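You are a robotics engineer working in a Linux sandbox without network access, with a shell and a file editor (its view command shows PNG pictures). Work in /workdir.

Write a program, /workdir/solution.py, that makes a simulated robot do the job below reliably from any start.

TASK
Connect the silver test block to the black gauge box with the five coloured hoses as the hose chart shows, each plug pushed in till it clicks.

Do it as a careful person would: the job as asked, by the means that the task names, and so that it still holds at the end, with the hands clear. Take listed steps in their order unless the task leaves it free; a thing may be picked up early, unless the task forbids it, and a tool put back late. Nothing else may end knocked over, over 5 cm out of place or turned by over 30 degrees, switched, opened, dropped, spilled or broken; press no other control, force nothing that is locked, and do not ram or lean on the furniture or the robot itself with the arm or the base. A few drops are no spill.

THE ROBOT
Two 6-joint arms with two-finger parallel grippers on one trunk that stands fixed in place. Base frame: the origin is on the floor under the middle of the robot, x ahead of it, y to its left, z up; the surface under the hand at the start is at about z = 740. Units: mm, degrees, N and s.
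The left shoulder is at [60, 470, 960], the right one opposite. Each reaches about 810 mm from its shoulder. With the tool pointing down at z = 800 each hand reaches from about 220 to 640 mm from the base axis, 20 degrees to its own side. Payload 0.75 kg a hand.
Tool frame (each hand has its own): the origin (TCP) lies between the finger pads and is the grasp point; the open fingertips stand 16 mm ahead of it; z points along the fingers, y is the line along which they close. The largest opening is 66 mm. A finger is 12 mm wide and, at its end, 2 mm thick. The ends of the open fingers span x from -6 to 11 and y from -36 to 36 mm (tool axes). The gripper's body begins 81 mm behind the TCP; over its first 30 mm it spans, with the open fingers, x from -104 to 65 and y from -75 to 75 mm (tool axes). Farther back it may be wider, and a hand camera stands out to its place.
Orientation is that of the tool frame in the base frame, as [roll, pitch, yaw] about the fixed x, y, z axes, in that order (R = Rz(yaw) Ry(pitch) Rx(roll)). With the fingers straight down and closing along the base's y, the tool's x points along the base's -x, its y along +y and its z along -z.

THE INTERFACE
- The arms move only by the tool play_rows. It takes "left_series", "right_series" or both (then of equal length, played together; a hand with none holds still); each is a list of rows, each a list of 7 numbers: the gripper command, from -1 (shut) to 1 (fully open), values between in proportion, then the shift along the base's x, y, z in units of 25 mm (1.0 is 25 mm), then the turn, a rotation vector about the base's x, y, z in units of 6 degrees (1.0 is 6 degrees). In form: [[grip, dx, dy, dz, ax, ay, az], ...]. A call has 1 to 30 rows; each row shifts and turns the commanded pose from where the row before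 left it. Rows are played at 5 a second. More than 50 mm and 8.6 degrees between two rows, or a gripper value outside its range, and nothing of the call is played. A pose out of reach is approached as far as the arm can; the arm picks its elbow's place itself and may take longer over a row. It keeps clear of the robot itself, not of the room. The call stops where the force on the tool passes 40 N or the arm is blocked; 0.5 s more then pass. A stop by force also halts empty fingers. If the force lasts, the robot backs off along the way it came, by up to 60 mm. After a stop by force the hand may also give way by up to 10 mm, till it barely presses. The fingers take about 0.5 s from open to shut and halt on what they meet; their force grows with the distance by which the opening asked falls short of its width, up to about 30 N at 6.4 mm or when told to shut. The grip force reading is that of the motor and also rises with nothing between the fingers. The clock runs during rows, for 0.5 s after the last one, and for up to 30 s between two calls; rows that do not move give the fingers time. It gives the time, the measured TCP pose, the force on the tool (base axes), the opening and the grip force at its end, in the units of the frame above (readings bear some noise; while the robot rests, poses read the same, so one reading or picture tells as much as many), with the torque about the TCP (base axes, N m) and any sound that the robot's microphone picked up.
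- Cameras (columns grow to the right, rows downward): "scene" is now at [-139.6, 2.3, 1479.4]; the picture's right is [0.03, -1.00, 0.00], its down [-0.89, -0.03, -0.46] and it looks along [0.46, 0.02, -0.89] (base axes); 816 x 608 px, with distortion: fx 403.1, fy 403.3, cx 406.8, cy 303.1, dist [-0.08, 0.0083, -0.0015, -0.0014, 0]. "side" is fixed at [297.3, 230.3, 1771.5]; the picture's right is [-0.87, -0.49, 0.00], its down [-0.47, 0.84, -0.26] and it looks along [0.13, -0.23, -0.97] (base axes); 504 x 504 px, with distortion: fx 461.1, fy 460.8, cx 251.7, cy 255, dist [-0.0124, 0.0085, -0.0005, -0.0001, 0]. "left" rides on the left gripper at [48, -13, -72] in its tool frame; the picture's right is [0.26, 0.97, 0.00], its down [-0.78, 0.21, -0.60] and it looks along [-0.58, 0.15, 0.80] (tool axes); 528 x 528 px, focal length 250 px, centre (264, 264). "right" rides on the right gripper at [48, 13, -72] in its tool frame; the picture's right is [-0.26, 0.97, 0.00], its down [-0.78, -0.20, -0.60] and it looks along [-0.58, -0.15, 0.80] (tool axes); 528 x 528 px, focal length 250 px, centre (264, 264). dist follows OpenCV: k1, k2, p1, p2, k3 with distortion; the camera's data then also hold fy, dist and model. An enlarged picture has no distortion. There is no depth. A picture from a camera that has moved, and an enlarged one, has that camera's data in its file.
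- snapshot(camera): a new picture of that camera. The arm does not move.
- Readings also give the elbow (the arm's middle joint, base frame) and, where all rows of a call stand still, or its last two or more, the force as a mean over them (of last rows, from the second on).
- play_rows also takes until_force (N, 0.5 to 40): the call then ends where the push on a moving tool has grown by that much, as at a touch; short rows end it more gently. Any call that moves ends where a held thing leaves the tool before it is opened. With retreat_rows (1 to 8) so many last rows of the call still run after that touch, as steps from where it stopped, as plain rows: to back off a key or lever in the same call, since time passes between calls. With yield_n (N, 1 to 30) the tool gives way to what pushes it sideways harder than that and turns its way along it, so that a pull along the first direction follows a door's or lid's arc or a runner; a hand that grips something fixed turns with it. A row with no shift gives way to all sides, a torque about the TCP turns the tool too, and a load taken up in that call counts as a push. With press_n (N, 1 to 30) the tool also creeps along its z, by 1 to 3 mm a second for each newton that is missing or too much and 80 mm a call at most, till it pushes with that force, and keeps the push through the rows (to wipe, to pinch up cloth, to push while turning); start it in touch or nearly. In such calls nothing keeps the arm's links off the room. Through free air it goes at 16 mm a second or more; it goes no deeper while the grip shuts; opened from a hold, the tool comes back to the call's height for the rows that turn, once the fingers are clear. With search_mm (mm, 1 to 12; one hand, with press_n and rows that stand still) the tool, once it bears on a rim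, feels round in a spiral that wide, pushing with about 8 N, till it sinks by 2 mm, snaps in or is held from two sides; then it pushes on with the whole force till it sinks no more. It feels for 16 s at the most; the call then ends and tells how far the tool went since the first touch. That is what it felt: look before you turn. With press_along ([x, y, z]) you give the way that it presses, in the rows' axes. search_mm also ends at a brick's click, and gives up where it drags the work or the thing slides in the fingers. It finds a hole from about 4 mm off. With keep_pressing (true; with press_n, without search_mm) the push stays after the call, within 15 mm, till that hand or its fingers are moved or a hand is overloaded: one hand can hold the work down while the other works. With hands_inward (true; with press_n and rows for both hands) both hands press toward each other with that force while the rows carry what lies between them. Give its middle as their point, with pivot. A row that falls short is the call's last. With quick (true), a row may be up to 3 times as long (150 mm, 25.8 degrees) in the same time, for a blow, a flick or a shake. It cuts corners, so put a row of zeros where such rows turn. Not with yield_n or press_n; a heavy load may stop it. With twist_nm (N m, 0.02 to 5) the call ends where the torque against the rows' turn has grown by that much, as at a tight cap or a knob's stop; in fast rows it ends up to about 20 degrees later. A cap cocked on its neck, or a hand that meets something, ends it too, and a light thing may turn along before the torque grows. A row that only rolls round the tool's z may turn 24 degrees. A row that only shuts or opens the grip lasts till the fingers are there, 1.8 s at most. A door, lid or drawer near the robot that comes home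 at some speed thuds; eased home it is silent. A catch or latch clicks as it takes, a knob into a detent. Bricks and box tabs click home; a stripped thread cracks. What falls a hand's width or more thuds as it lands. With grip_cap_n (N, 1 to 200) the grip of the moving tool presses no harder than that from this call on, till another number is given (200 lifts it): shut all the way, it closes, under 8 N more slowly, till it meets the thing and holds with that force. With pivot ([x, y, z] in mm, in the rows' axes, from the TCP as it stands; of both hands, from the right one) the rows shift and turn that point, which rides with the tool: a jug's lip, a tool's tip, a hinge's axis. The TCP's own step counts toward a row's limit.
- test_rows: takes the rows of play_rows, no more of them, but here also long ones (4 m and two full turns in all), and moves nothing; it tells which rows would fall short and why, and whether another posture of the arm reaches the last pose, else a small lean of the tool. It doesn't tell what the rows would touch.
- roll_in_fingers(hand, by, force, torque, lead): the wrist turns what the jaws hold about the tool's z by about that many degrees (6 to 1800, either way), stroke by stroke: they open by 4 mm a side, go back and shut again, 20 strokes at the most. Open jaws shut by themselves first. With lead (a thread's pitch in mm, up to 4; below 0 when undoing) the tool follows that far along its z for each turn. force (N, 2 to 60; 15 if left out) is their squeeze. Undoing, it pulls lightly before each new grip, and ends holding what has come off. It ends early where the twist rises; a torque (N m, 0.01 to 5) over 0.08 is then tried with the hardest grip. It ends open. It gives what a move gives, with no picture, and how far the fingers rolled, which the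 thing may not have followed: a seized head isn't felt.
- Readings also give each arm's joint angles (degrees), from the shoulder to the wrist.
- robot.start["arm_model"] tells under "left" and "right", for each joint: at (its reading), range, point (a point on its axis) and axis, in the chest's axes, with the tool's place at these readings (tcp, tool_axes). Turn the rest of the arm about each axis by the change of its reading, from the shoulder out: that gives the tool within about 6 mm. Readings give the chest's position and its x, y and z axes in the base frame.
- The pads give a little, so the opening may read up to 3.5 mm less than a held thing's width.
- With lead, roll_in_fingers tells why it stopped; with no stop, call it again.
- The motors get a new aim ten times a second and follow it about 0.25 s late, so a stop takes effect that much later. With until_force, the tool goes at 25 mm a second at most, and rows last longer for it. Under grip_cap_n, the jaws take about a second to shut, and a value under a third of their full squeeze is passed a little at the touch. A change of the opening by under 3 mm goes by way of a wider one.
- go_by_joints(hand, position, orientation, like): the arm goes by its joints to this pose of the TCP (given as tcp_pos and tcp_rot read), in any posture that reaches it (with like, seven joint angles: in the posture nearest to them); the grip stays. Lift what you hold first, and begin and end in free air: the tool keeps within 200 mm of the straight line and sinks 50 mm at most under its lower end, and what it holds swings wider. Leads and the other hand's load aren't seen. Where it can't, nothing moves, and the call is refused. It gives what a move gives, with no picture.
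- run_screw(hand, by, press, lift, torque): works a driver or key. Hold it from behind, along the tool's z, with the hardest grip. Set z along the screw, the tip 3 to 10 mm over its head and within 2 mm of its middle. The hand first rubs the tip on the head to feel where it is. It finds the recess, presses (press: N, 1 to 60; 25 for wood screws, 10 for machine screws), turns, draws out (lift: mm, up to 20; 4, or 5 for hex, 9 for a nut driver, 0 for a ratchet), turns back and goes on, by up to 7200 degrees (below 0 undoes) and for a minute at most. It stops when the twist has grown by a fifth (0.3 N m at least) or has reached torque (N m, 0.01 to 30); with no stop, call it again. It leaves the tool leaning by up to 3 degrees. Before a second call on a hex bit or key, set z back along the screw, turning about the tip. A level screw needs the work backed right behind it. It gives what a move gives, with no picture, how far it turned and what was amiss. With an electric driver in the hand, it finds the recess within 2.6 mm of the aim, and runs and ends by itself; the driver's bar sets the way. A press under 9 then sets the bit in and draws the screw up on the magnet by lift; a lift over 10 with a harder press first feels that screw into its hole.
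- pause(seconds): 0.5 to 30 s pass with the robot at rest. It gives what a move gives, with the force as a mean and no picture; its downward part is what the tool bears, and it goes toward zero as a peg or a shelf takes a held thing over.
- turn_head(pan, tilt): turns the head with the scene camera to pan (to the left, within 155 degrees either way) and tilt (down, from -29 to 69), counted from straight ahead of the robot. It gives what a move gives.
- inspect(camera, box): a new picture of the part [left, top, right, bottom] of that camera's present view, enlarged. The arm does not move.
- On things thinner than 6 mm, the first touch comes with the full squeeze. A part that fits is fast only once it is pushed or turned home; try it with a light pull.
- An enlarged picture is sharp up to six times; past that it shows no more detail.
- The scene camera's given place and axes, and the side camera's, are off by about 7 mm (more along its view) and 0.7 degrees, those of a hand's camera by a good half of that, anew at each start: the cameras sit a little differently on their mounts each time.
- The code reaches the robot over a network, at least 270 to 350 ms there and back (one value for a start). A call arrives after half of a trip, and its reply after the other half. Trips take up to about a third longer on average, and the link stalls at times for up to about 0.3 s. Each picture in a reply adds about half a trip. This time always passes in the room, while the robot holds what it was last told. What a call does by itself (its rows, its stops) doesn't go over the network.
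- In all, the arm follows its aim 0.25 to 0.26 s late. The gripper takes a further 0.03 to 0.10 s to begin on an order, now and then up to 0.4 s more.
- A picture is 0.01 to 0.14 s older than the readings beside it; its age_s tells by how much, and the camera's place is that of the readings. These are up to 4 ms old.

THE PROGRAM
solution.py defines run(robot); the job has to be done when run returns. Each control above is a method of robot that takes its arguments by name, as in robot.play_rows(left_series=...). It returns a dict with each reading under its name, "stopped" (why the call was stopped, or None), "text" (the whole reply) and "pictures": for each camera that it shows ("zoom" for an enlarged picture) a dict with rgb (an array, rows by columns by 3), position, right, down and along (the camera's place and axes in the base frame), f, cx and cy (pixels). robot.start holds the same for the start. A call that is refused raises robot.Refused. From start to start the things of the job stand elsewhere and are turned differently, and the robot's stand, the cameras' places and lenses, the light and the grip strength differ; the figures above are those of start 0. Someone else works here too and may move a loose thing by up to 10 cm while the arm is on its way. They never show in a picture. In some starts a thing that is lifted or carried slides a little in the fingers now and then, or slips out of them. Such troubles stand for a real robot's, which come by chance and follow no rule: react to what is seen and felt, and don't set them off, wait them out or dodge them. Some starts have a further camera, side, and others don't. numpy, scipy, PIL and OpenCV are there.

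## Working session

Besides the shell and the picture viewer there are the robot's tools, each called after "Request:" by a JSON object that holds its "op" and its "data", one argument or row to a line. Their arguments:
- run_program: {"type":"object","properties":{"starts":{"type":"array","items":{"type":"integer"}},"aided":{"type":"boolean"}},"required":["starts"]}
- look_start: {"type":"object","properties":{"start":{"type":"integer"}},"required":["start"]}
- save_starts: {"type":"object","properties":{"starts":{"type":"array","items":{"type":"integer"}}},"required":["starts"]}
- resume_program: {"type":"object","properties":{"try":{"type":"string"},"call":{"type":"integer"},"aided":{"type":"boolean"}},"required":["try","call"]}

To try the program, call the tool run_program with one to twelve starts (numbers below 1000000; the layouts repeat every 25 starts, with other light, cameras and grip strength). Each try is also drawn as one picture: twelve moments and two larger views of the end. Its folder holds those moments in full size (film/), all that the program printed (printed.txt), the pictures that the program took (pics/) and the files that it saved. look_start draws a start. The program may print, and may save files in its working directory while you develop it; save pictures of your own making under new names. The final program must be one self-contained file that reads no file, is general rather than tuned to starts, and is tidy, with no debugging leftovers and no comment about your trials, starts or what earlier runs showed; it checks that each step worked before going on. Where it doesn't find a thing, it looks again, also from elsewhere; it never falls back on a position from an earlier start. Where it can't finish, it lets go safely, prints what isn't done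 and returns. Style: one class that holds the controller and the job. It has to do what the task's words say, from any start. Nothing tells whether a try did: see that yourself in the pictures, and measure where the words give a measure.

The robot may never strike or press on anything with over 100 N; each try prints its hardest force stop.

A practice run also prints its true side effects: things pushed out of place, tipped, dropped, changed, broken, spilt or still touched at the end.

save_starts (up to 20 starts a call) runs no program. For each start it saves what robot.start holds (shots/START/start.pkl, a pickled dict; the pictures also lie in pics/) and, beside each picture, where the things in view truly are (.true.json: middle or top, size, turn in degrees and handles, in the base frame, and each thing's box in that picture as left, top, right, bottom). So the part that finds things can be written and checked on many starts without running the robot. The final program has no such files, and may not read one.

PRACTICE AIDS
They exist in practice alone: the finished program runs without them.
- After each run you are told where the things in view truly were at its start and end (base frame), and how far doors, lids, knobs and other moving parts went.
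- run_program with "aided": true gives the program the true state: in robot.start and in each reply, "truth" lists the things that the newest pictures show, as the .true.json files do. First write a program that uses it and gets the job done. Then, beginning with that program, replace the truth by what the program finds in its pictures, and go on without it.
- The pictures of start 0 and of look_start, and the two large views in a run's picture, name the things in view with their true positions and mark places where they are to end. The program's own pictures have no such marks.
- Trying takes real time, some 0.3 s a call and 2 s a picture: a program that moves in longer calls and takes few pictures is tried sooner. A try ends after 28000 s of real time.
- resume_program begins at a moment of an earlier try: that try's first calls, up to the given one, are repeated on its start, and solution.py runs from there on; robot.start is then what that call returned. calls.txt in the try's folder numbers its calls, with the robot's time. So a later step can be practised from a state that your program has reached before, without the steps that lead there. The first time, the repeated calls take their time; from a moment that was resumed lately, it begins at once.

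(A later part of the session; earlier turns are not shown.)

View /workdir/tmp/a.png

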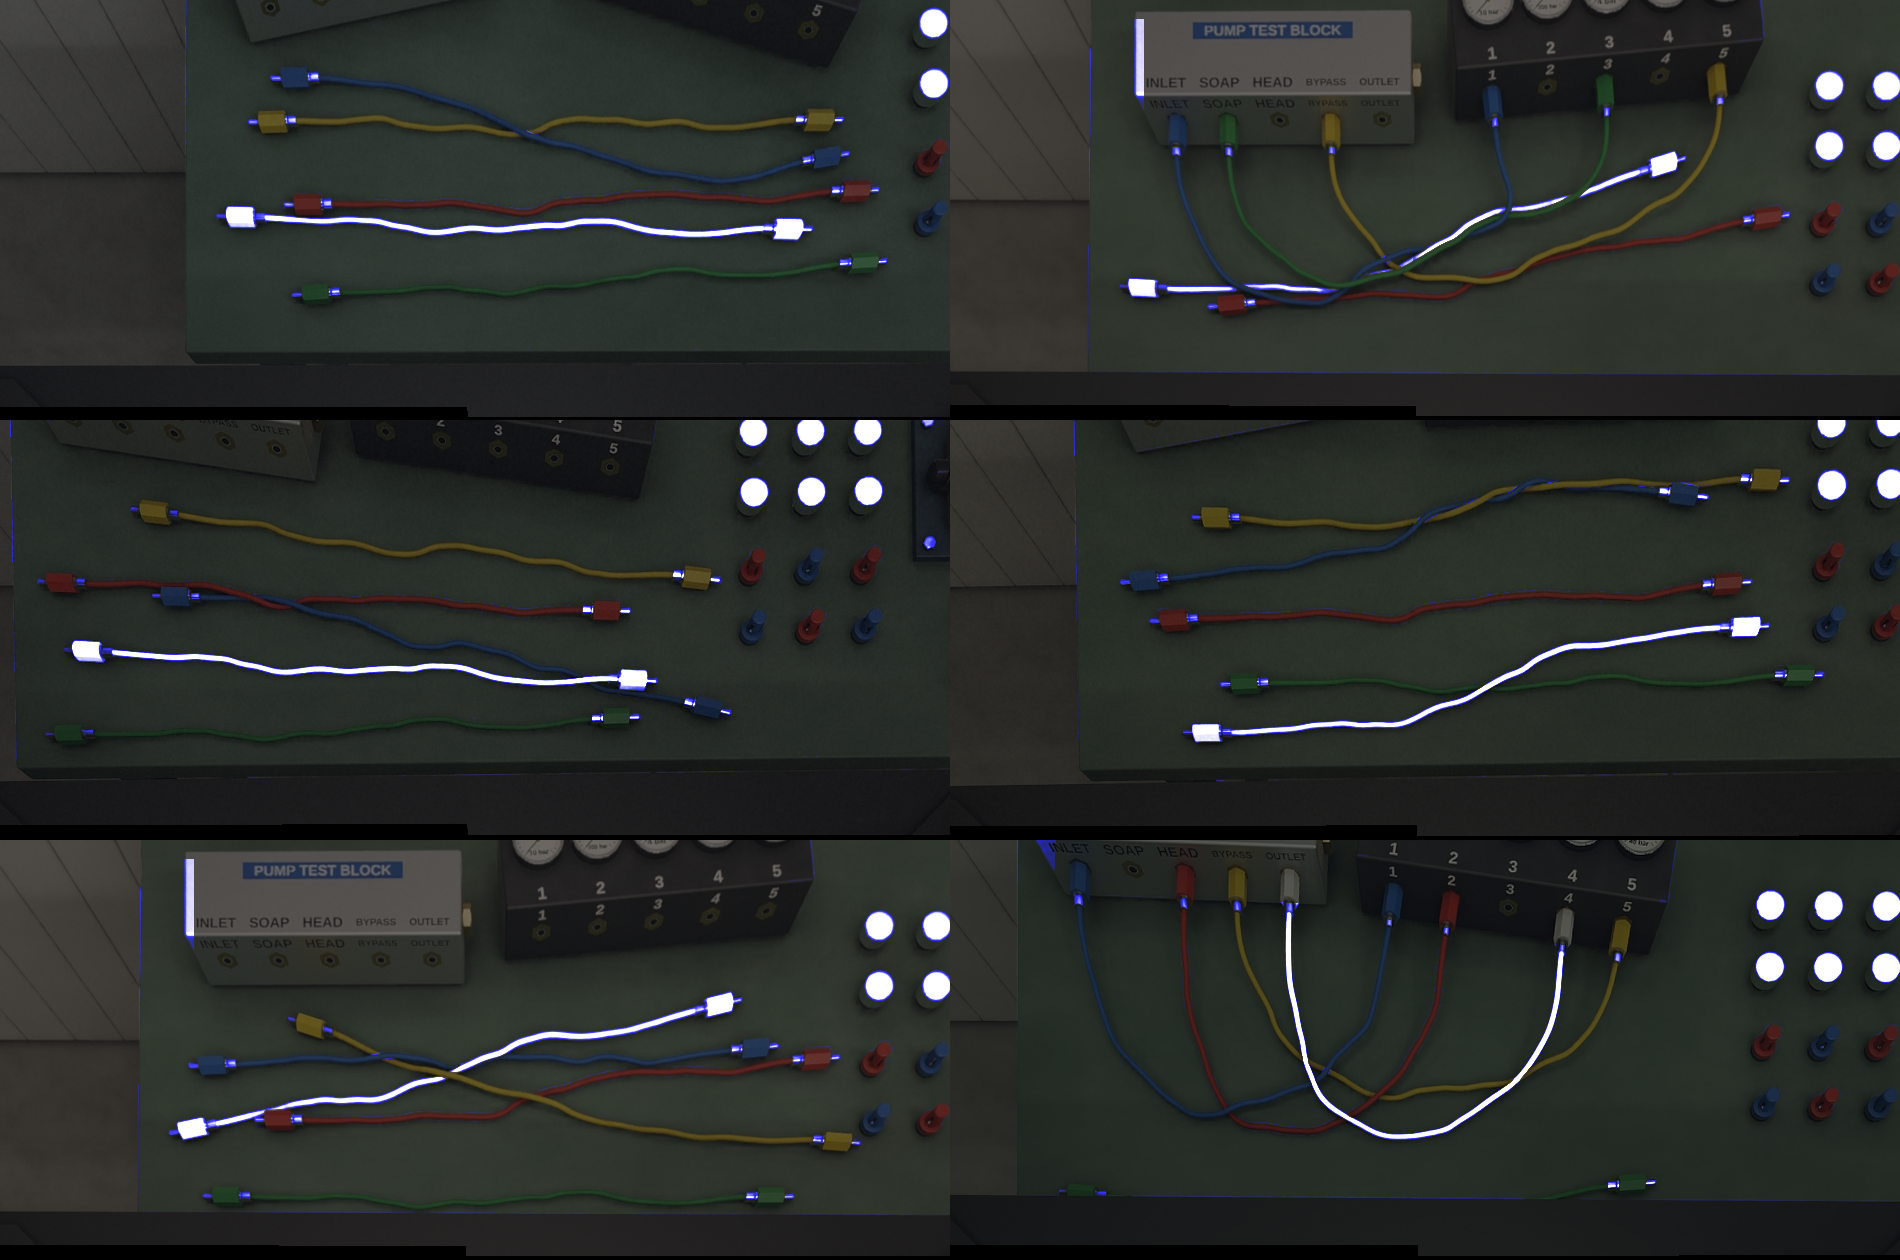

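```bash
cd /workdir; ls; wc -l src/*.py; cat build.sh; cat src/a_head.py src/b_geo.py
```

```text
__pycache__
build.sh
pics
runs
shots
solution.py
src
start0
tmp
   51 src/a_head.py
  100 src/b_geo.py
  397 src/c_vis.py
  725 src/d_job.py
   42 src/dev.py
 1315 total
#!/bin/bash
# usage: build.sh [final | "python overrides"]
cd /workdir
if [ "$1" = final ]; then cat src/a_head.py src/b_geo.py src/c_vis.py src/d_job.py | grep -v '#dbg' > solution.py
else cat src/a_head.py src/b_geo.py src/c_vis.py src/d_job.py src/dev.py > solution.py; echo -e "$1" >> solution.py; fi
python3 -m py_compile solution.py && wc -l solution.py
"""Connects the test block to the gauge box with the five hoses of the hose chart.

Each hose is taken by both plugs: the left hand serves the block, the right hand the gauge
box. The scene camera finds boxes and hoses; the hand cameras measure plug and socket.
Lengths are in mm, forces in N, and angles in degrees except for those of the joints.
"""
from itertools import permutations
from types import SimpleNamespace

import cv2
import numpy as np
from scipy import ndimage, sparse
from scipy.sparse.csgraph import dijkstra
from scipy.spatial.distance import cdist
from scipy.spatial.transform import Rotation

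HANDS = ("left", "right")
SIDE = {"left": 1, "right": -1}
OTHER = {"left": "right", "right": "left"}
BOX_NAME = {"left": "test block", "right": "gauge box"}
COLOURS = ("blue", "green", "red", "yellow", "white")
CHART = {"blue": (0, 0), "green": (1, 2), "red": (2, 1), "yellow": (3, 4), "white": (4, 3)}

BENCH = 740.0
LYING_Z = BENCH + 8.5                       # axis of a plug that lies on the bench
HOSE_Z = BENCH + 3.3
SOCKET_Z = BENCH + 36.0
CARRY_Z = BENCH + 85.0
SOCKET_PITCH = {"left": 50.0, "right": 55.0}
BOX_SIZE = {"left": (80.0, 276.0), "right": (90.0, 290.0)}
HEXAGON, PIN_TIP = 12.77, 24.4              # from the middle of the plug's hexagon to its ends
SEAT = 7.4                                  # depth of the pin at the catch
HOSE_LENGTH = 500.0
PAD_X, FINGER_TIP = 2.5, 16.0               # middle and end of the fingers, tool axes
FULL_OPENING, GRASP_OPENING = 66.0, 28.0
GRASP_BACK = 1.5                            # pads behind the middle of the hexagon
PITCH = 22.0                                # lean of the tool that keeps the fingers off the box
HOSE_PITCH, LAY_YAW = 10.0, 80.0
GRASP_DEPTH = 5.0                           # fingertips below the axis of a held plug
IN_HAND = np.array([PAD_X - GRASP_BACK, 0, FINGER_TIP - GRASP_DEPTH])
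ROUNDS = 24

PLAY = np.radians([0.15, 1.15, 0.43, 0.17, 0.26, 0.17])     # half the friction band of each joint
STIFFNESS = np.array([100.0, 95.0, 190.0, 40.0, 90.0, 60.0])  # N m per radian
WRIST, ARM = 200.0, 606.0                   # from the TCP to the wrist, and on to the shoulder

MAP_CORNER = np.array([160.0, -540.0])      # top view of the bench, one cell a mm
MAP_SIZE = (590, 1080)
UP = np.array([0.0, 0.0, 1.0])


# ---------------------------------------------------------------- geometry

def ramp(x, start, end):
    return np.clip((x - start) / (end - start), 0, 1)


def unit(v):
    return v / np.maximum(np.linalg.norm(v, axis=-1, keepdims=True), 1e-9)


def turn(rotvec):
    return Rotation.from_rotvec(rotvec).as_matrix()


def turn_between(before, after):
    return Rotation.from_matrix(after @ before.T).as_rotvec()


def turn_onto(a, b):
    """The smallest rotation that takes direction a to direction b."""
    normal = np.cross(a, b)
    return turn(unit(normal) * np.arctan2(np.linalg.norm(normal), a @ b))


def heading(yaw, roll=0.0):
    """Axes whose x is level and points along yaw."""
    return Rotation.from_euler("ZX", [yaw, roll], degrees=True).as_matrix()


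def rolls(angles):
    return turn(np.outer(np.radians(angles), [1, 0, 0]))


def yaw_of(direction):
    return np.degrees(np.arctan2(direction[1], direction[0]))


def tool_axes(yaw, pitch=0.0, roll=0.0):
    """Fingers down round a plug that points along yaw; pitch leans them toward its pin."""
    return heading(yaw, roll) @ turn([0, np.radians(180 - pitch), 0])


def lattice(*ranges):
    return np.stack(np.meshgrid(*ranges, indexing="ij"), -1).reshape(-1, len(ranges)).astype(float)


def distance(a, b):
    return np.linalg.norm(np.asarray(a)[..., :2] - np.asarray(b)[..., :2], axis=-1)


def length_of(course):
    return distance(course[1:], course[:-1]).sum()


def hose_loop(starts, outwards):
    """How a hose will lie whose ends leave these places in these directions."""
    part = np.linspace(0, 1, 60)[:, None]
    for handle in range(60, 400, 10):
        a, d = starts
        b, c = starts + handle * outwards
        loop = (1 - part) ** 3 * a + 3 * part * (1 - part) * ((1 - part) * b + part * c) + part ** 3 * d
        if length_of(loop) > HOSE_LENGTH:
            break
    return loop


def make_arm(model, chest):
    used = [i for i, axis in enumerate(model["axis"]) if np.any(axis)]
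    return SimpleNamespace(
        used=used, at=np.radians(model["at"])[used], range=np.radians(model["range"])[used],
        points=np.array(model["point"])[used] + chest, axes=unit(np.array(model["axis"])[used]),
        tcp=np.array(model["tcp"]) + chest,
        tool=Rotation.from_matrix(np.transpose(model["tool_axes"])).as_matrix())


def forward(arm, joints):
    """Place and axes of the tool, and the Jacobian."""
    rot, shift, axes, points = np.eye(3), np.zeros(3), [], []
    for axis, point, step in zip(arm.axes, arm.points, turn(arm.axes * (joints - arm.at)[:, None])):
        axes.append(rot @ axis)
        points.append(rot @ point + shift)
        shift = shift + rot @ (point - step @ point)
        rot = rot @ step
    tcp = rot @ arm.tcp + shift
    return tcp, rot @ arm.tool, np.c_[np.cross(axes, tcp - np.array(points)), axes].T


def inverse(arm, pos, axes, joints):
    weight = np.array([1, 1, 1, WRIST, WRIST, WRIST])
    for _ in range(40):
        now, rot, jacobian = forward(arm, joints)
        jacobian = jacobian * weight[:, None]
        error = np.r_[pos - now, turn_between(rot, axes)] * weight
        step = np.linalg.solve(jacobian.T @ jacobian + 25 * np.eye(6), jacobian.T @ error)
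        joints = joints + step * min(1, 0.3 / max(abs(step).max(), 1e-9))
        if abs(step).max() < 1e-6:
            break
    return joints
```

```bash
cd /workdir; cat src/c_vis.py
```

```text
# ---------------------------------------------------------------- pictures

def log_colours(rgb):
    """Red and blue against green, and the brightness, all as logarithms."""
    logs = np.log(np.maximum(cv2.GaussianBlur(rgb, (0, 0), 1.0) - np.float32([0, 2, 11]), 8))
    return np.dstack([logs[..., 0] - logs[..., 1], logs[..., 2] - logs[..., 1], logs[..., 1]])


def mat_colour(picture):
    """The colour of the green mat, which all other colours of that camera are measured from."""
    tones = log_colours(picture["rgb"].astype(np.float32))[::2, ::2].reshape(-1, 3)
    red, blue, light = tones.T
    tones = tones[(red + blue < -0.25) & (red < -0.02) & (blue < -0.1) & (light > 3.8)]
    mat = np.median(tones, 0)
    for _ in range(3):
        near = tones[np.linalg.norm(tones[:, :2] - mat[:2], axis=1) < 0.08]
        mat = np.r_[np.median(near[:, :2], 0), np.percentile(near[:, 2], 70)]
    return mat.astype(np.float32)


def make_view(picture, mat):
    rgb = picture["rgb"].astype(np.float32)
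    axes = np.transpose([picture["right"], picture["down"], picture["along"]])
    return SimpleNamespace(
        rgb=rgb, tones=log_colours(rgb) - mat, clear=np.ones(rgb.shape[:2], np.float32),
        pos=np.array(picture["position"], float), axes=Rotation.from_matrix(axes).as_matrix(),
        f=picture["f"], centre=np.array([picture["cx"], picture["cy"]]) - 0.5)


def likeness(tones, colour):
    red, blue, light = tones[..., 0], tones[..., 1], tones[..., 2]
    if colour == "red":
        return ramp(red, 0.45, 0.8) * ramp(blue, -0.35, -0.2)
    if colour == "yellow":
        return ramp(-blue, 0.33, 0.65) * ramp(red, 0.85, 0.65) * ramp(red, -0.2, 0)
    if colour == "green":
        return ramp(-0.8 * red - 0.6 * blue, 0.06, 0.26) * ramp(red, 0, -0.08)
    if colour == "blue":
        return ramp(0.83 * blue - 0.55 * red, 0.3, 0.52)
    if colour == "brass":
        return np.clip(-blue / 0.35, -1, 2.5)
    neutral = ramp(np.hypot(red - 0.15, blue - 0.15), 0.17, 0.1)
    return neutral * (ramp(light, 0.15, 0.45) if colour == "bright" else ramp(light, -0.45, 0.05))


def project(view, points):
    seen = (points - view.pos) @ view.axes
    return seen[..., :2] / np.maximum(seen[..., 2:], 1) * view.f + view.centre


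def sample(image, pixels):
    pixels = pixels.astype(np.float32)
    return cv2.remap(image, pixels[..., 0], pixels[..., 1], cv2.INTER_LINEAR)


def disc(radius):
    return cv2.getStructuringElement(cv2.MORPH_ELLIPSE, (2 * round(radius) + 1,) * 2)


def frame_round(view, points, square=False):
    """The box of a camera's plain view that holds these points."""
    pixels = project(view, np.array(points, float))
    size = np.array(view.rgb.shape[1::-1])
    span = np.minimum(np.full(2, max(*np.ptp(pixels, axis=0), 88)) if square else np.ptp(pixels, axis=0), size)
    low = np.clip((pixels.min(0) + pixels.max(0) - span) / 2, 0, size - span)
    return [int(v) for v in np.r_[low, low.astype(int) + span.astype(int)]]


def hide(view, corners):
    """Marks what the convex body with these corners covers."""
    hull = cv2.convexHull(np.round(project(view, corners)).astype(np.int32))
    cv2.fillConvexPoly(view.clear, hull, 0)


# ---------------------------------------------------------------- top views of the bench

def top_view(views, height, corner=MAP_CORNER, size=MAP_SIZE, axes=np.eye(3), origin=np.zeros(3)):
    """Colours on a level plane, indexed by x and y; axes and origin place the views' frame."""
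    cells = lattice(np.arange(size[0]) + corner[0], np.arange(size[1]) + corner[1], [height])
    cells = ((cells - origin) @ axes).reshape(*size, 3)
    tones = np.zeros((*size, 3), np.float32)
    for view in views:
        pixels = project(view, cells)
        seen = sample(view.clear, pixels) > 0.99
        tones[seen] = sample(view.tones, pixels)[seen]
    return tones


def read_map(image, cells):
    return ndimage.map_coordinates(image, np.moveaxis(cells, -1, 0), order=1)


def box_marks(hand):
    """Height, colour, place from the middle socket and weight of what marks out a box."""
    row = np.c_[np.zeros(5), SOCKET_PITCH[hand] * np.arange(-2, 3)]
    circle = np.array([heading(angle)[:2, 0] for angle in range(0, 360, 30)])

    def rings(middles, radius):
        return (middles[:, None] + radius * circle).reshape(-1, 2)

    marks = [(SOCKET_Z, "brass", rings(row, 7), 0.3), (SOCKET_Z, "brass", rings(row, 14), -0.3)]
    if hand == "right":
        dials = row + [57, 0]
        return marks + [(BENCH + 73, "bright", rings(dials, 18), 1),
                        (BENCH + 73, "bright", rings(dials, 28), -1)]
    return marks + [(BENCH + 66, "blue", lattice([55, 67], range(-72, 73, 6)), 1),
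                    (BENCH + 66, "blue", lattice([49, 73], range(-72, 73, 6)), -0.6),
                    (BENCH + 66, "blue", lattice([57, 65], [-86, -80, 80, 86]), -0.5),
                    (BENCH + 66, "blue", lattice([57, 65], [-72, -67, 67, 72]), 0.5),
                    (BENCH + 66, "white", lattice([25, 35, 45], range(-120, 121, 20)), 0.3)]


def find_box(views, hand):
    """The middle socket and the axes of the box that this hand serves, or None."""
    marks = box_marks(hand)
    planes = {height: top_view(views, height) for height, *_ in marks}
    layers = [(likeness(planes[height], colour), spots, weight / len(spots))
              for height, colour, spots, weight in marks]
    coarse = [cv2.GaussianBlur(image, (0, 0), 2)[::3, ::3] for image, *_ in layers]
    best = (-np.inf,)
    for yaw in range(-45, 46, 3):
        total = 0
        for image, (_, spots, weight) in zip(coarse, layers):
            kernel = np.zeros((121, 121), np.float32)
            np.add.at(kernel, tuple(np.round(spots @ heading(yaw)[:2, :2].T / 3 + 60).astype(int).T), weight)
            total = total + cv2.filter2D(image, -1, kernel, borderType=cv2.BORDER_CONSTANT)
        best = max(best, (total.max(), *3 * np.array(np.unravel_index(total.argmax(), total.shape)), yaw))
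    pose = np.array(best[1:], float)
    for step in (1.5, 1.0, 0.5, 0.25):
        poses = pose + step * lattice(*[range(-2, 3)] * 3) * [1, 1, 0.6]
        rots = np.array([heading(yaw)[:2, :2].T for yaw in poses[:, 2]])
        total = sum(weight * read_map(image, spots @ rots + poses[:, None, :2]).sum(1)
                    for image, spots, weight in layers)
        pose = poses[total.argmax()]
    note("box", hand, pose[:2] + MAP_CORNER, pose[2], best[0], total.max())  #dbg
    if total.max() < 0.6:
        return None
    return SimpleNamespace(pos=np.r_[pose[:2] + MAP_CORNER, SOCKET_Z], axes=heading(pose[2]))


def thin_parts(image):
    return image - cv2.morphologyEx(image, cv2.MORPH_OPEN, disc(7))


def find_plugs(image, corner):
    """Thick blobs of one colour with a hose behind them, the most plug-like first."""
    thin = thin_parts(image)
    image = (image + cv2.morphologyEx(image, cv2.MORPH_CLOSE, disc(6))) / 2
    blurred = cv2.GaussianBlur(image, (0, 0), 5) - cv2.GaussianBlur(image, (0, 0), 16)
    peaks = np.argwhere((blurred == ndimage.maximum_filter(blurred, 13)) & (blurred > 0.3))
    yaws = np.arange(-180, 180, 5)
    rots = np.array([heading(yaw)[:2, :2].T for yaw in yaws])
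    core, flanks = lattice(range(-11, 12, 4), [-6, -2, 2, 6]), lattice(range(-11, 12, 4), [-12.5, 12.5])
    ends = lattice([-18, 18], [-6, -3, 3, 6])
    behind = lattice(range(-30, -61, -6), np.linspace(-1, 1, 15))
    behind[:, 1] *= 0.55 * (-behind[:, 0] - 22)
    plugs = []
    for peak in sorted(peaks, key=lambda cell: -blurred[tuple(cell)])[:25]:
        middles = peak + lattice(*[range(-4, 5, 2)] * 2)

        def seen(spots, where=image):
            return read_map(where, (spots @ rots)[None] + middles[:, None, None])

        hose = seen(behind, thin).reshape(len(middles), len(yaws), -1, 15).max(-1).mean(-1)
        shape = seen(core).mean(-1) - 0.7 * seen(flanks).mean(-1) - 0.5 * seen(ends).mean(-1)
        score = shape + 0.4 * hose
        i, j = np.unravel_index(score.argmax(), score.shape)
        if shape[i, j] > 0.3:
            plugs.append(SimpleNamespace(pos=np.r_[middles[i] + corner, LYING_Z], yaw=float(yaws[j]),
                                         score=score[i, j], hose=hose[i, j]))
    return sorted(plugs, key=lambda plug: -plug.score)


def cell_of(places):
    """Map indices of places on the bench."""
    cells = np.clip(np.round(np.asarray(places)[..., :2] - MAP_CORNER), 0, np.array(MAP_SIZE) - 1)
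    return tuple(np.moveaxis(cells.astype(int), -1, 0))


def trace_hose(seen, hidden):
    """The longest course along what is seen of a hose, passing where it may lie hidden."""
    seen, hidden = seen[::2, ::2], hidden[::2, ::2]
    cost = np.where(seen > 0.45, 2 - seen, np.where(hidden, 3.0, 30.0))
    index = np.arange(cost.size).reshape(cost.shape)
    links = [(index[:-1], index[1:], 1), (index[:, :-1], index[:, 1:], 1),
             (index[:-1, :-1], index[1:, 1:], 1.41), (index[1:, :-1], index[:-1, 1:], 1.41)]
    source, target = (np.concatenate([link[k].ravel() for link in links]) for k in (0, 1))
    length = np.concatenate([np.full(link[0].size, link[2]) for link in links])
    graph = sparse.csr_matrix((length * (cost.flat[source] + cost.flat[target]), (source, target)),
                              shape=(cost.size, cost.size))
    pieces, count = ndimage.label(seen > 0.45, np.ones((3, 3)))
    if not count:
        return np.zeros((0, 2))
    end = np.flatnonzero(pieces == 1 + np.bincount(pieces.ravel())[1:].argmax())[0]
    for _ in range(3):
        total, before = dijkstra(graph, directed=False, indices=end, return_predecessors=True, limit=2000)
        gain, reached = np.zeros(cost.size), np.flatnonzero(np.isfinite(total))
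        for cell in reached[np.argsort(total[reached])[1:]]:
            gain[cell] = gain[before[cell]] + (1 if cost.flat[cell] < 2 else -0.07 * cost.flat[cell])
        end = gain.argmax()
    chain = [end]
    while before[chain[-1]] >= 0:
        chain.append(before[chain[-1]])
    course = 2.0 * np.transpose(np.unravel_index(chain, cost.shape)) + MAP_CORNER
    return ndimage.uniform_filter1d(course, 5, axis=0, mode="nearest")


def map_bench(views, boxes):
    """Where each colour lies on the open bench, where a hose may lie hidden, and what is bare mat."""
    tones = top_view(views, LYING_Z)
    bare = (np.hypot(tones[..., 0], tones[..., 1]) < 0.09) & tones.any(2)
    pieces = ndimage.label(cv2.morphologyEx(bare.astype(np.uint8), cv2.MORPH_OPEN, disc(6)))[0]
    mat = np.argwhere(np.isin(pieces, 1 + np.flatnonzero(np.bincount(pieces.ravel())[1:] > 5000)))
    bench = cv2.fillConvexPoly(np.zeros(MAP_SIZE, np.uint8), cv2.convexHull(mat[:, ::-1].astype(np.int32)), 1) > 0
    places = lattice(*map(range, MAP_SIZE)).reshape(*MAP_SIZE, 2) + MAP_CORNER
    free, roomy = np.ones(MAP_SIZE, bool), np.ones(MAP_SIZE, bool)
    for hand, box in boxes.items():
        depth, width = np.moveaxis((places - box.pos[:2]) @ box.axes[:2, :2], -1, 0)
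        beyond = abs(width) - BOX_SIZE[hand][1] / 2
        free &= ((depth < -3) | (beyond > 3)) & ((depth < 125) | (beyond > 150))
        roomy &= (depth < -45) | (beyond > 150)
    return SimpleNamespace(maps={colour: likeness(tones, colour) * (bench & free) for colour in COLOURS},
                           hidden=free & ~(bench & bare), bare=ndimage.binary_closing(bare, disc(1)) & bench & roomy)


# ---------------------------------------------------------------- fitting outlines in hand views
# An outline gives, for an eye in the thing's own axes, points on its visible edges, their
# tangents, and the way out of the thing (zero on edges that lie within its silhouette).

def plug_outline(eye):
    """The hexagon and the ferrule of a plug, x toward the pin."""
    along, rows = np.array([1.0, 0, 0]), []
    faces = rolls(range(0, 360, 60))
    facing = [(face[:, 1] @ eye - 7.5) / np.linalg.norm(eye) for face in faces]
    for i, face in enumerate(faces):
        normal, across = face[:, 1], face[:, 2]
        shown = [facing[i] > 0.1, facing[(i + 1) % 6] > 0.1]
        if any(shown):
            outward = (normal + faces[(i + 1) % 6][:, 1]) * (not all(shown))
            rows += [(7.5 * normal + 4.33 * across + x * along, along, outward) for x in np.linspace(-11.5, 11.5, 15)]
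        ends = {1: along, -1: 0 * along} if shown[0] else {-1: normal} if -0.45 < facing[i] < 0 else {}
        for end, outward in ends.items():
            for w in np.linspace(-3.6, 3.6, 9):
                radius = np.hypot(7.5, w)
                rows.append((7.5 * normal + w * across + end * (HEXAGON - 0.55 * (radius - 7.5)) * along,
                             across - end * 0.55 * w / radius * along, outward))
    for x, radius, arc, count in ((-14.88, 5.95, 100, 25), (-15.88, 4.35, 70, 11), (-23.88, 4.4, 70, 13)):
        for face in rolls(np.degrees(np.arctan2(eye[2], eye[1])) + np.linspace(-arc, arc, count)):
            rows.append((radius * face[:, 1] + x * along, face[:, 2], -face[:, 1] * (radius > 5)))
    return np.transpose(rows, (1, 0, 2))


def socket_outline(_eye):
    """The brass hexagon round a socket, x into the box."""
    faces = rolls(range(0, 360, 60))
    return np.transpose([(radius * (0.866 * face[:, 1] + w * face[:, 2]), face[:, 2], out * face[:, 1])
                         for face in faces for radius, out, count in ((10.05, 1, 12), (5.0, -1, 6))
                         for w in np.linspace(-0.4, 0.4, count)], (1, 0, 2))


def finger_outline(eye):
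    """The ends of both fingers when fully open, tool axes."""
    rows = []
    near = np.sign(eye[1])
    for side, tip, skew, front, slope, back in ((near, 32.43, -0.08, -3.41, 0.08, 8.18),
                                                (-near, 33.48, -0.16, -1.19, 0.21, 8.32)):
        for start, way, outward, steps in (
                ([0, side * tip, FINGER_TIP], [1, side * skew, 0], [0, -side, 1], np.linspace(-3.5, 3.5, 8)),
                ([front, side * 33, FINGER_TIP], [-slope, 0, -1], [-1, -side, 0], np.linspace(3, 28, 14)),
                ([back, side * 35, FINGER_TIP], [0.21, side * 0.4, -1], [1, 0, 1], np.linspace(2, 22, 14))):
            rows += [(start + step * np.array(way), way, outward) for step in steps]
    return np.transpose(np.array(rows, float), (1, 0, 2))


def finger_corners(opening, side):
    """Corners of one finger, tool axes."""
    return np.array([[x, side * y, FINGER_TIP - up] for up in (0, 70)
                     for x in (-3.5 - 0.38 * up, 8.5 + 0.21 * up)
                     for y in (opening / 2 + 0.2 + 0.05 * up, opening / 2 + 2.5 + 0.4 * up)])


def drawn(view, outline, pos, axes):
    """An outline's points, their pixels, their normals in the picture, and which are on the rim."""
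    points, tangents, outward = outline(axes.T @ (view.pos - pos))
    pixels = project(view, points @ axes.T + pos)
    tangents = unit(project(view, (points + 0.1 * tangents) @ axes.T + pos) - pixels)
    normals = np.c_[-tangents[:, 1], tangents[:, 0]]
    side = np.sum((project(view, (points + 0.1 * outward) @ axes.T + pos) - pixels) * normals, 1)
    return points, pixels, normals * np.where(side < 0, -1, 1)[:, None], outward.any(1)


def find_edges(view, mask, pixels, normals, rim, span, trust):
    """The best edge within span pixels of each point, and how sure it is; trust if off the mask's."""
    offsets = np.arange(-span - 5, span + 6.0)
    lines = pixels[:, None] + offsets[:, None] * normals[:, None]
    sideways = (normals[:, ::-1] * [1, -1])[:, None]
    profile = np.mean([sample(view.rgb, lines + k * sideways) for k in (-3, -1.5, 0, 1.5, 3)], 0)
    inside = np.mean([sample(mask, lines + k * sideways) for k in (-2, 0, 2)], 0)
    clear = ndimage.minimum_filter1d(sample(view.clear, lines), 9, axis=1)
    slope = np.linalg.norm(ndimage.gaussian_filter1d(profile, 1.0, axis=1, order=1, mode="nearest"), axis=2)
    within, beyond = ((np.roll(inside, 3 * k, 1) + np.roll(inside, 4 * k, 1)) / 2 for k in (1, -1))
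    fitting = np.where(rim[:, None], np.clip(1.5 * (within - beyond), trust, 1), 1)
    peak = (slope >= np.roll(slope, 1, 1)) & (slope >= np.roll(slope, -1, 1)) & (abs(offsets) <= span)
    sure = slope / (slope + 1.5) * fitting * peak * clear
    i = np.arange(len(pixels))
    j = np.clip((sure * (1 - 0.5 * (offsets / (span + 6)) ** 2)).argmax(1), 1, len(offsets) - 2)
    a, b, c = slope[i, j - 1], slope[i, j], slope[i, j + 1]
    shift = offsets[j] + np.clip(0.5 * (a - c) / np.minimum(a - 2 * b + c, -1e-6), -0.5, 0.5)
    return pixels + shift[:, None] * normals, sure[i, j]


def places_round(view, pos, reach, depths):
    """A grid of places across the line of sight to pos."""
    steps = np.arange(-reach, reach + 0.1, 1.0)
    return pos + lattice(steps, steps, depths) @ (turn_onto(view.axes[:, 2], unit(pos - view.pos)) @ view.axes).T


def best_overlap(view, outline, mask, pos, axes, reach):
    """The place within reach of pos where the outline's rim best encloses the mask."""
    points, _, normals, rim = drawn(view, outline, pos, axes)
    places = places_round(view, pos, reach, [-6, 0, 6])
    pixels = project(view, places[:, None] + points[rim] @ axes.T)
    margin = normals[rim] * 1.1 * view.f / ((pos - view.pos) @ view.axes[:, 2])
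    inner, outer = pixels - margin, pixels + margin
    step = np.clip(sample(mask, inner) - sample(mask, outer), -1, 1)
    return places[(step * sample(view.clear, inner) * sample(view.clear, outer)).sum(1).argmax()]


def edge_maps(view, blur):
    """For each of twelve directions, how near each pixel is to an edge that faces that way."""
    smooth = cv2.GaussianBlur(view.rgb, (0, 0), 1.3)
    by_row, by_column = np.gradient(smooth, axis=(0, 1))
    xx, xy, yy = ((a * b).sum(2) for a, b in ((by_column, by_column), (by_column, by_row), (by_row, by_row)))
    maps = []
    for angle in np.radians(range(0, 360, 30)):
        power = np.maximum(2 * ((xx - yy) * np.cos(angle) + 2 * xy * np.sin(angle)) - xx - yy, 0).astype(np.float32)
        maps.append(cv2.GaussianBlur(cv2.dilate(power / (power + 1.5), disc(blur)), (0, 0), blur) * view.clear)
    return np.array(maps)


def fit(view, outline, mask, pos, axes, spread, reach=0, spans=(1.6, 1.0, 0.6, 0.35, 0.25), trust=0.0):
    """Fits an outline to the picture; spread is how far off (mm, degrees) pos and axes may be."""
    prior = 1 / np.r_[spread[:3], np.radians(spread[3:])] ** 2
    first_pos, first_axes = pos, axes
    if reach:
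        pos = best_overlap(view, outline, mask, pos, axes, reach)
    scale = view.f / ((pos - view.pos) @ view.axes[:, 2])
    for span in np.maximum(np.round(scale * np.array(spans)), 3):
        points, pixels, normals, rim = drawn(view, outline, pos, axes)
        edges, sure = find_edges(view, mask, pixels, normals, rim, span, trust)

        def misses(change):
            moved = points @ (axes @ turn(change[3:])).T + pos + first_axes @ change[:3]
            return np.sum((project(view, moved) - edges) * normals, 1)

        for _ in range(5):
            miss = misses(np.zeros(6))
            jacobian = np.transpose([(misses(1e-4 * e) - miss) / 1e-4 for e in np.eye(6)])
            weight = 0.3 * sure / (max(0.5, span / 6) ** 2 + miss ** 2)
            strayed = np.r_[first_axes.T @ (pos - first_pos), turn_between(np.eye(3), first_axes.T @ axes)]
            normal = jacobian.T @ (jacobian * weight[:, None]) + np.diag(prior)
            change = -np.linalg.solve(normal, jacobian.T @ (weight * miss) + prior * strayed)
            pos, axes = pos + first_axes @ change[:3], axes @ turn(change[3:])
    support = sure / (1 + (misses(np.zeros(6)) / 0.8) ** 2)
    shown = sample(view.clear, pixels[None]).mean()
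    return SimpleNamespace(pos=pos, axes=axes, shown=shown, quality=support.mean() / max(shown, 0.3),
                           points=points, support=support, sd=np.sqrt(np.diag(np.linalg.inv(normal))),  #dbg
                           )


def fit_plug(view, colour, pos, axes):
    return fit(view, plug_outline, likeness(view.tones, colour), pos, axes, [4, 4, 4, 10, 6, 6],
               spans=(0.8, 0.5, 0.35, 0.25), trust=0.5)


def seek_plug(view, colour, pos, axes, reach, yaws, tilts):
    """The best fit of a plug within reach of pos, turned from axes by these angles and at any roll."""
    keep(view, colour, pos, axes, reach, yaws, tilts)  #dbg
    edges = edge_maps(view, 0.3 * view.f / np.linalg.norm(pos - view.pos))
    places = places_round(view, pos, reach, [-8, -4, 0, 4, 8])
    tinted = sample(likeness(view.tones, colour),
                    project(view, places[:, None] + lattice([-9, -3, 3, 9], [-3, 3], [3]) @ axes.T)).mean(1)
    places = places[tinted >= 0.5 * tinted.max()]
    seen = ((places - view.pos) @ view.axes).astype(np.float32)
    starts = []
    for turned in axes @ Rotation.from_euler("ZYX", lattice(yaws, tilts, range(0, 60, 12)), degrees=True).as_matrix():
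        points, _, normals, _ = (part[::2] for part in drawn(view, plug_outline, pos, turned))
        direction = np.round(np.arctan2(normals[:, 1], normals[:, 0]) * 12 / np.pi).astype(int) % 12
        x, y, z = seen.T[:, :, None] + (points @ turned.T @ view.axes).T[:, None].astype(np.float32)
        column, row = (np.clip(u * view.f / z + centre + 0.5, 0, size - 1).astype(int)
                       for u, centre, size in zip((x, y), view.centre, edges.shape[:0:-1]))
        scores = edges[direction, row, column].mean(1)
        starts.append((scores.max(), places[scores.argmax()], turned))
    starts.sort(key=lambda start: -start[0])
    return max((fit_plug(view, colour, *start[1:]) for start in starts[:6]), key=lambda found: found.quality)
```

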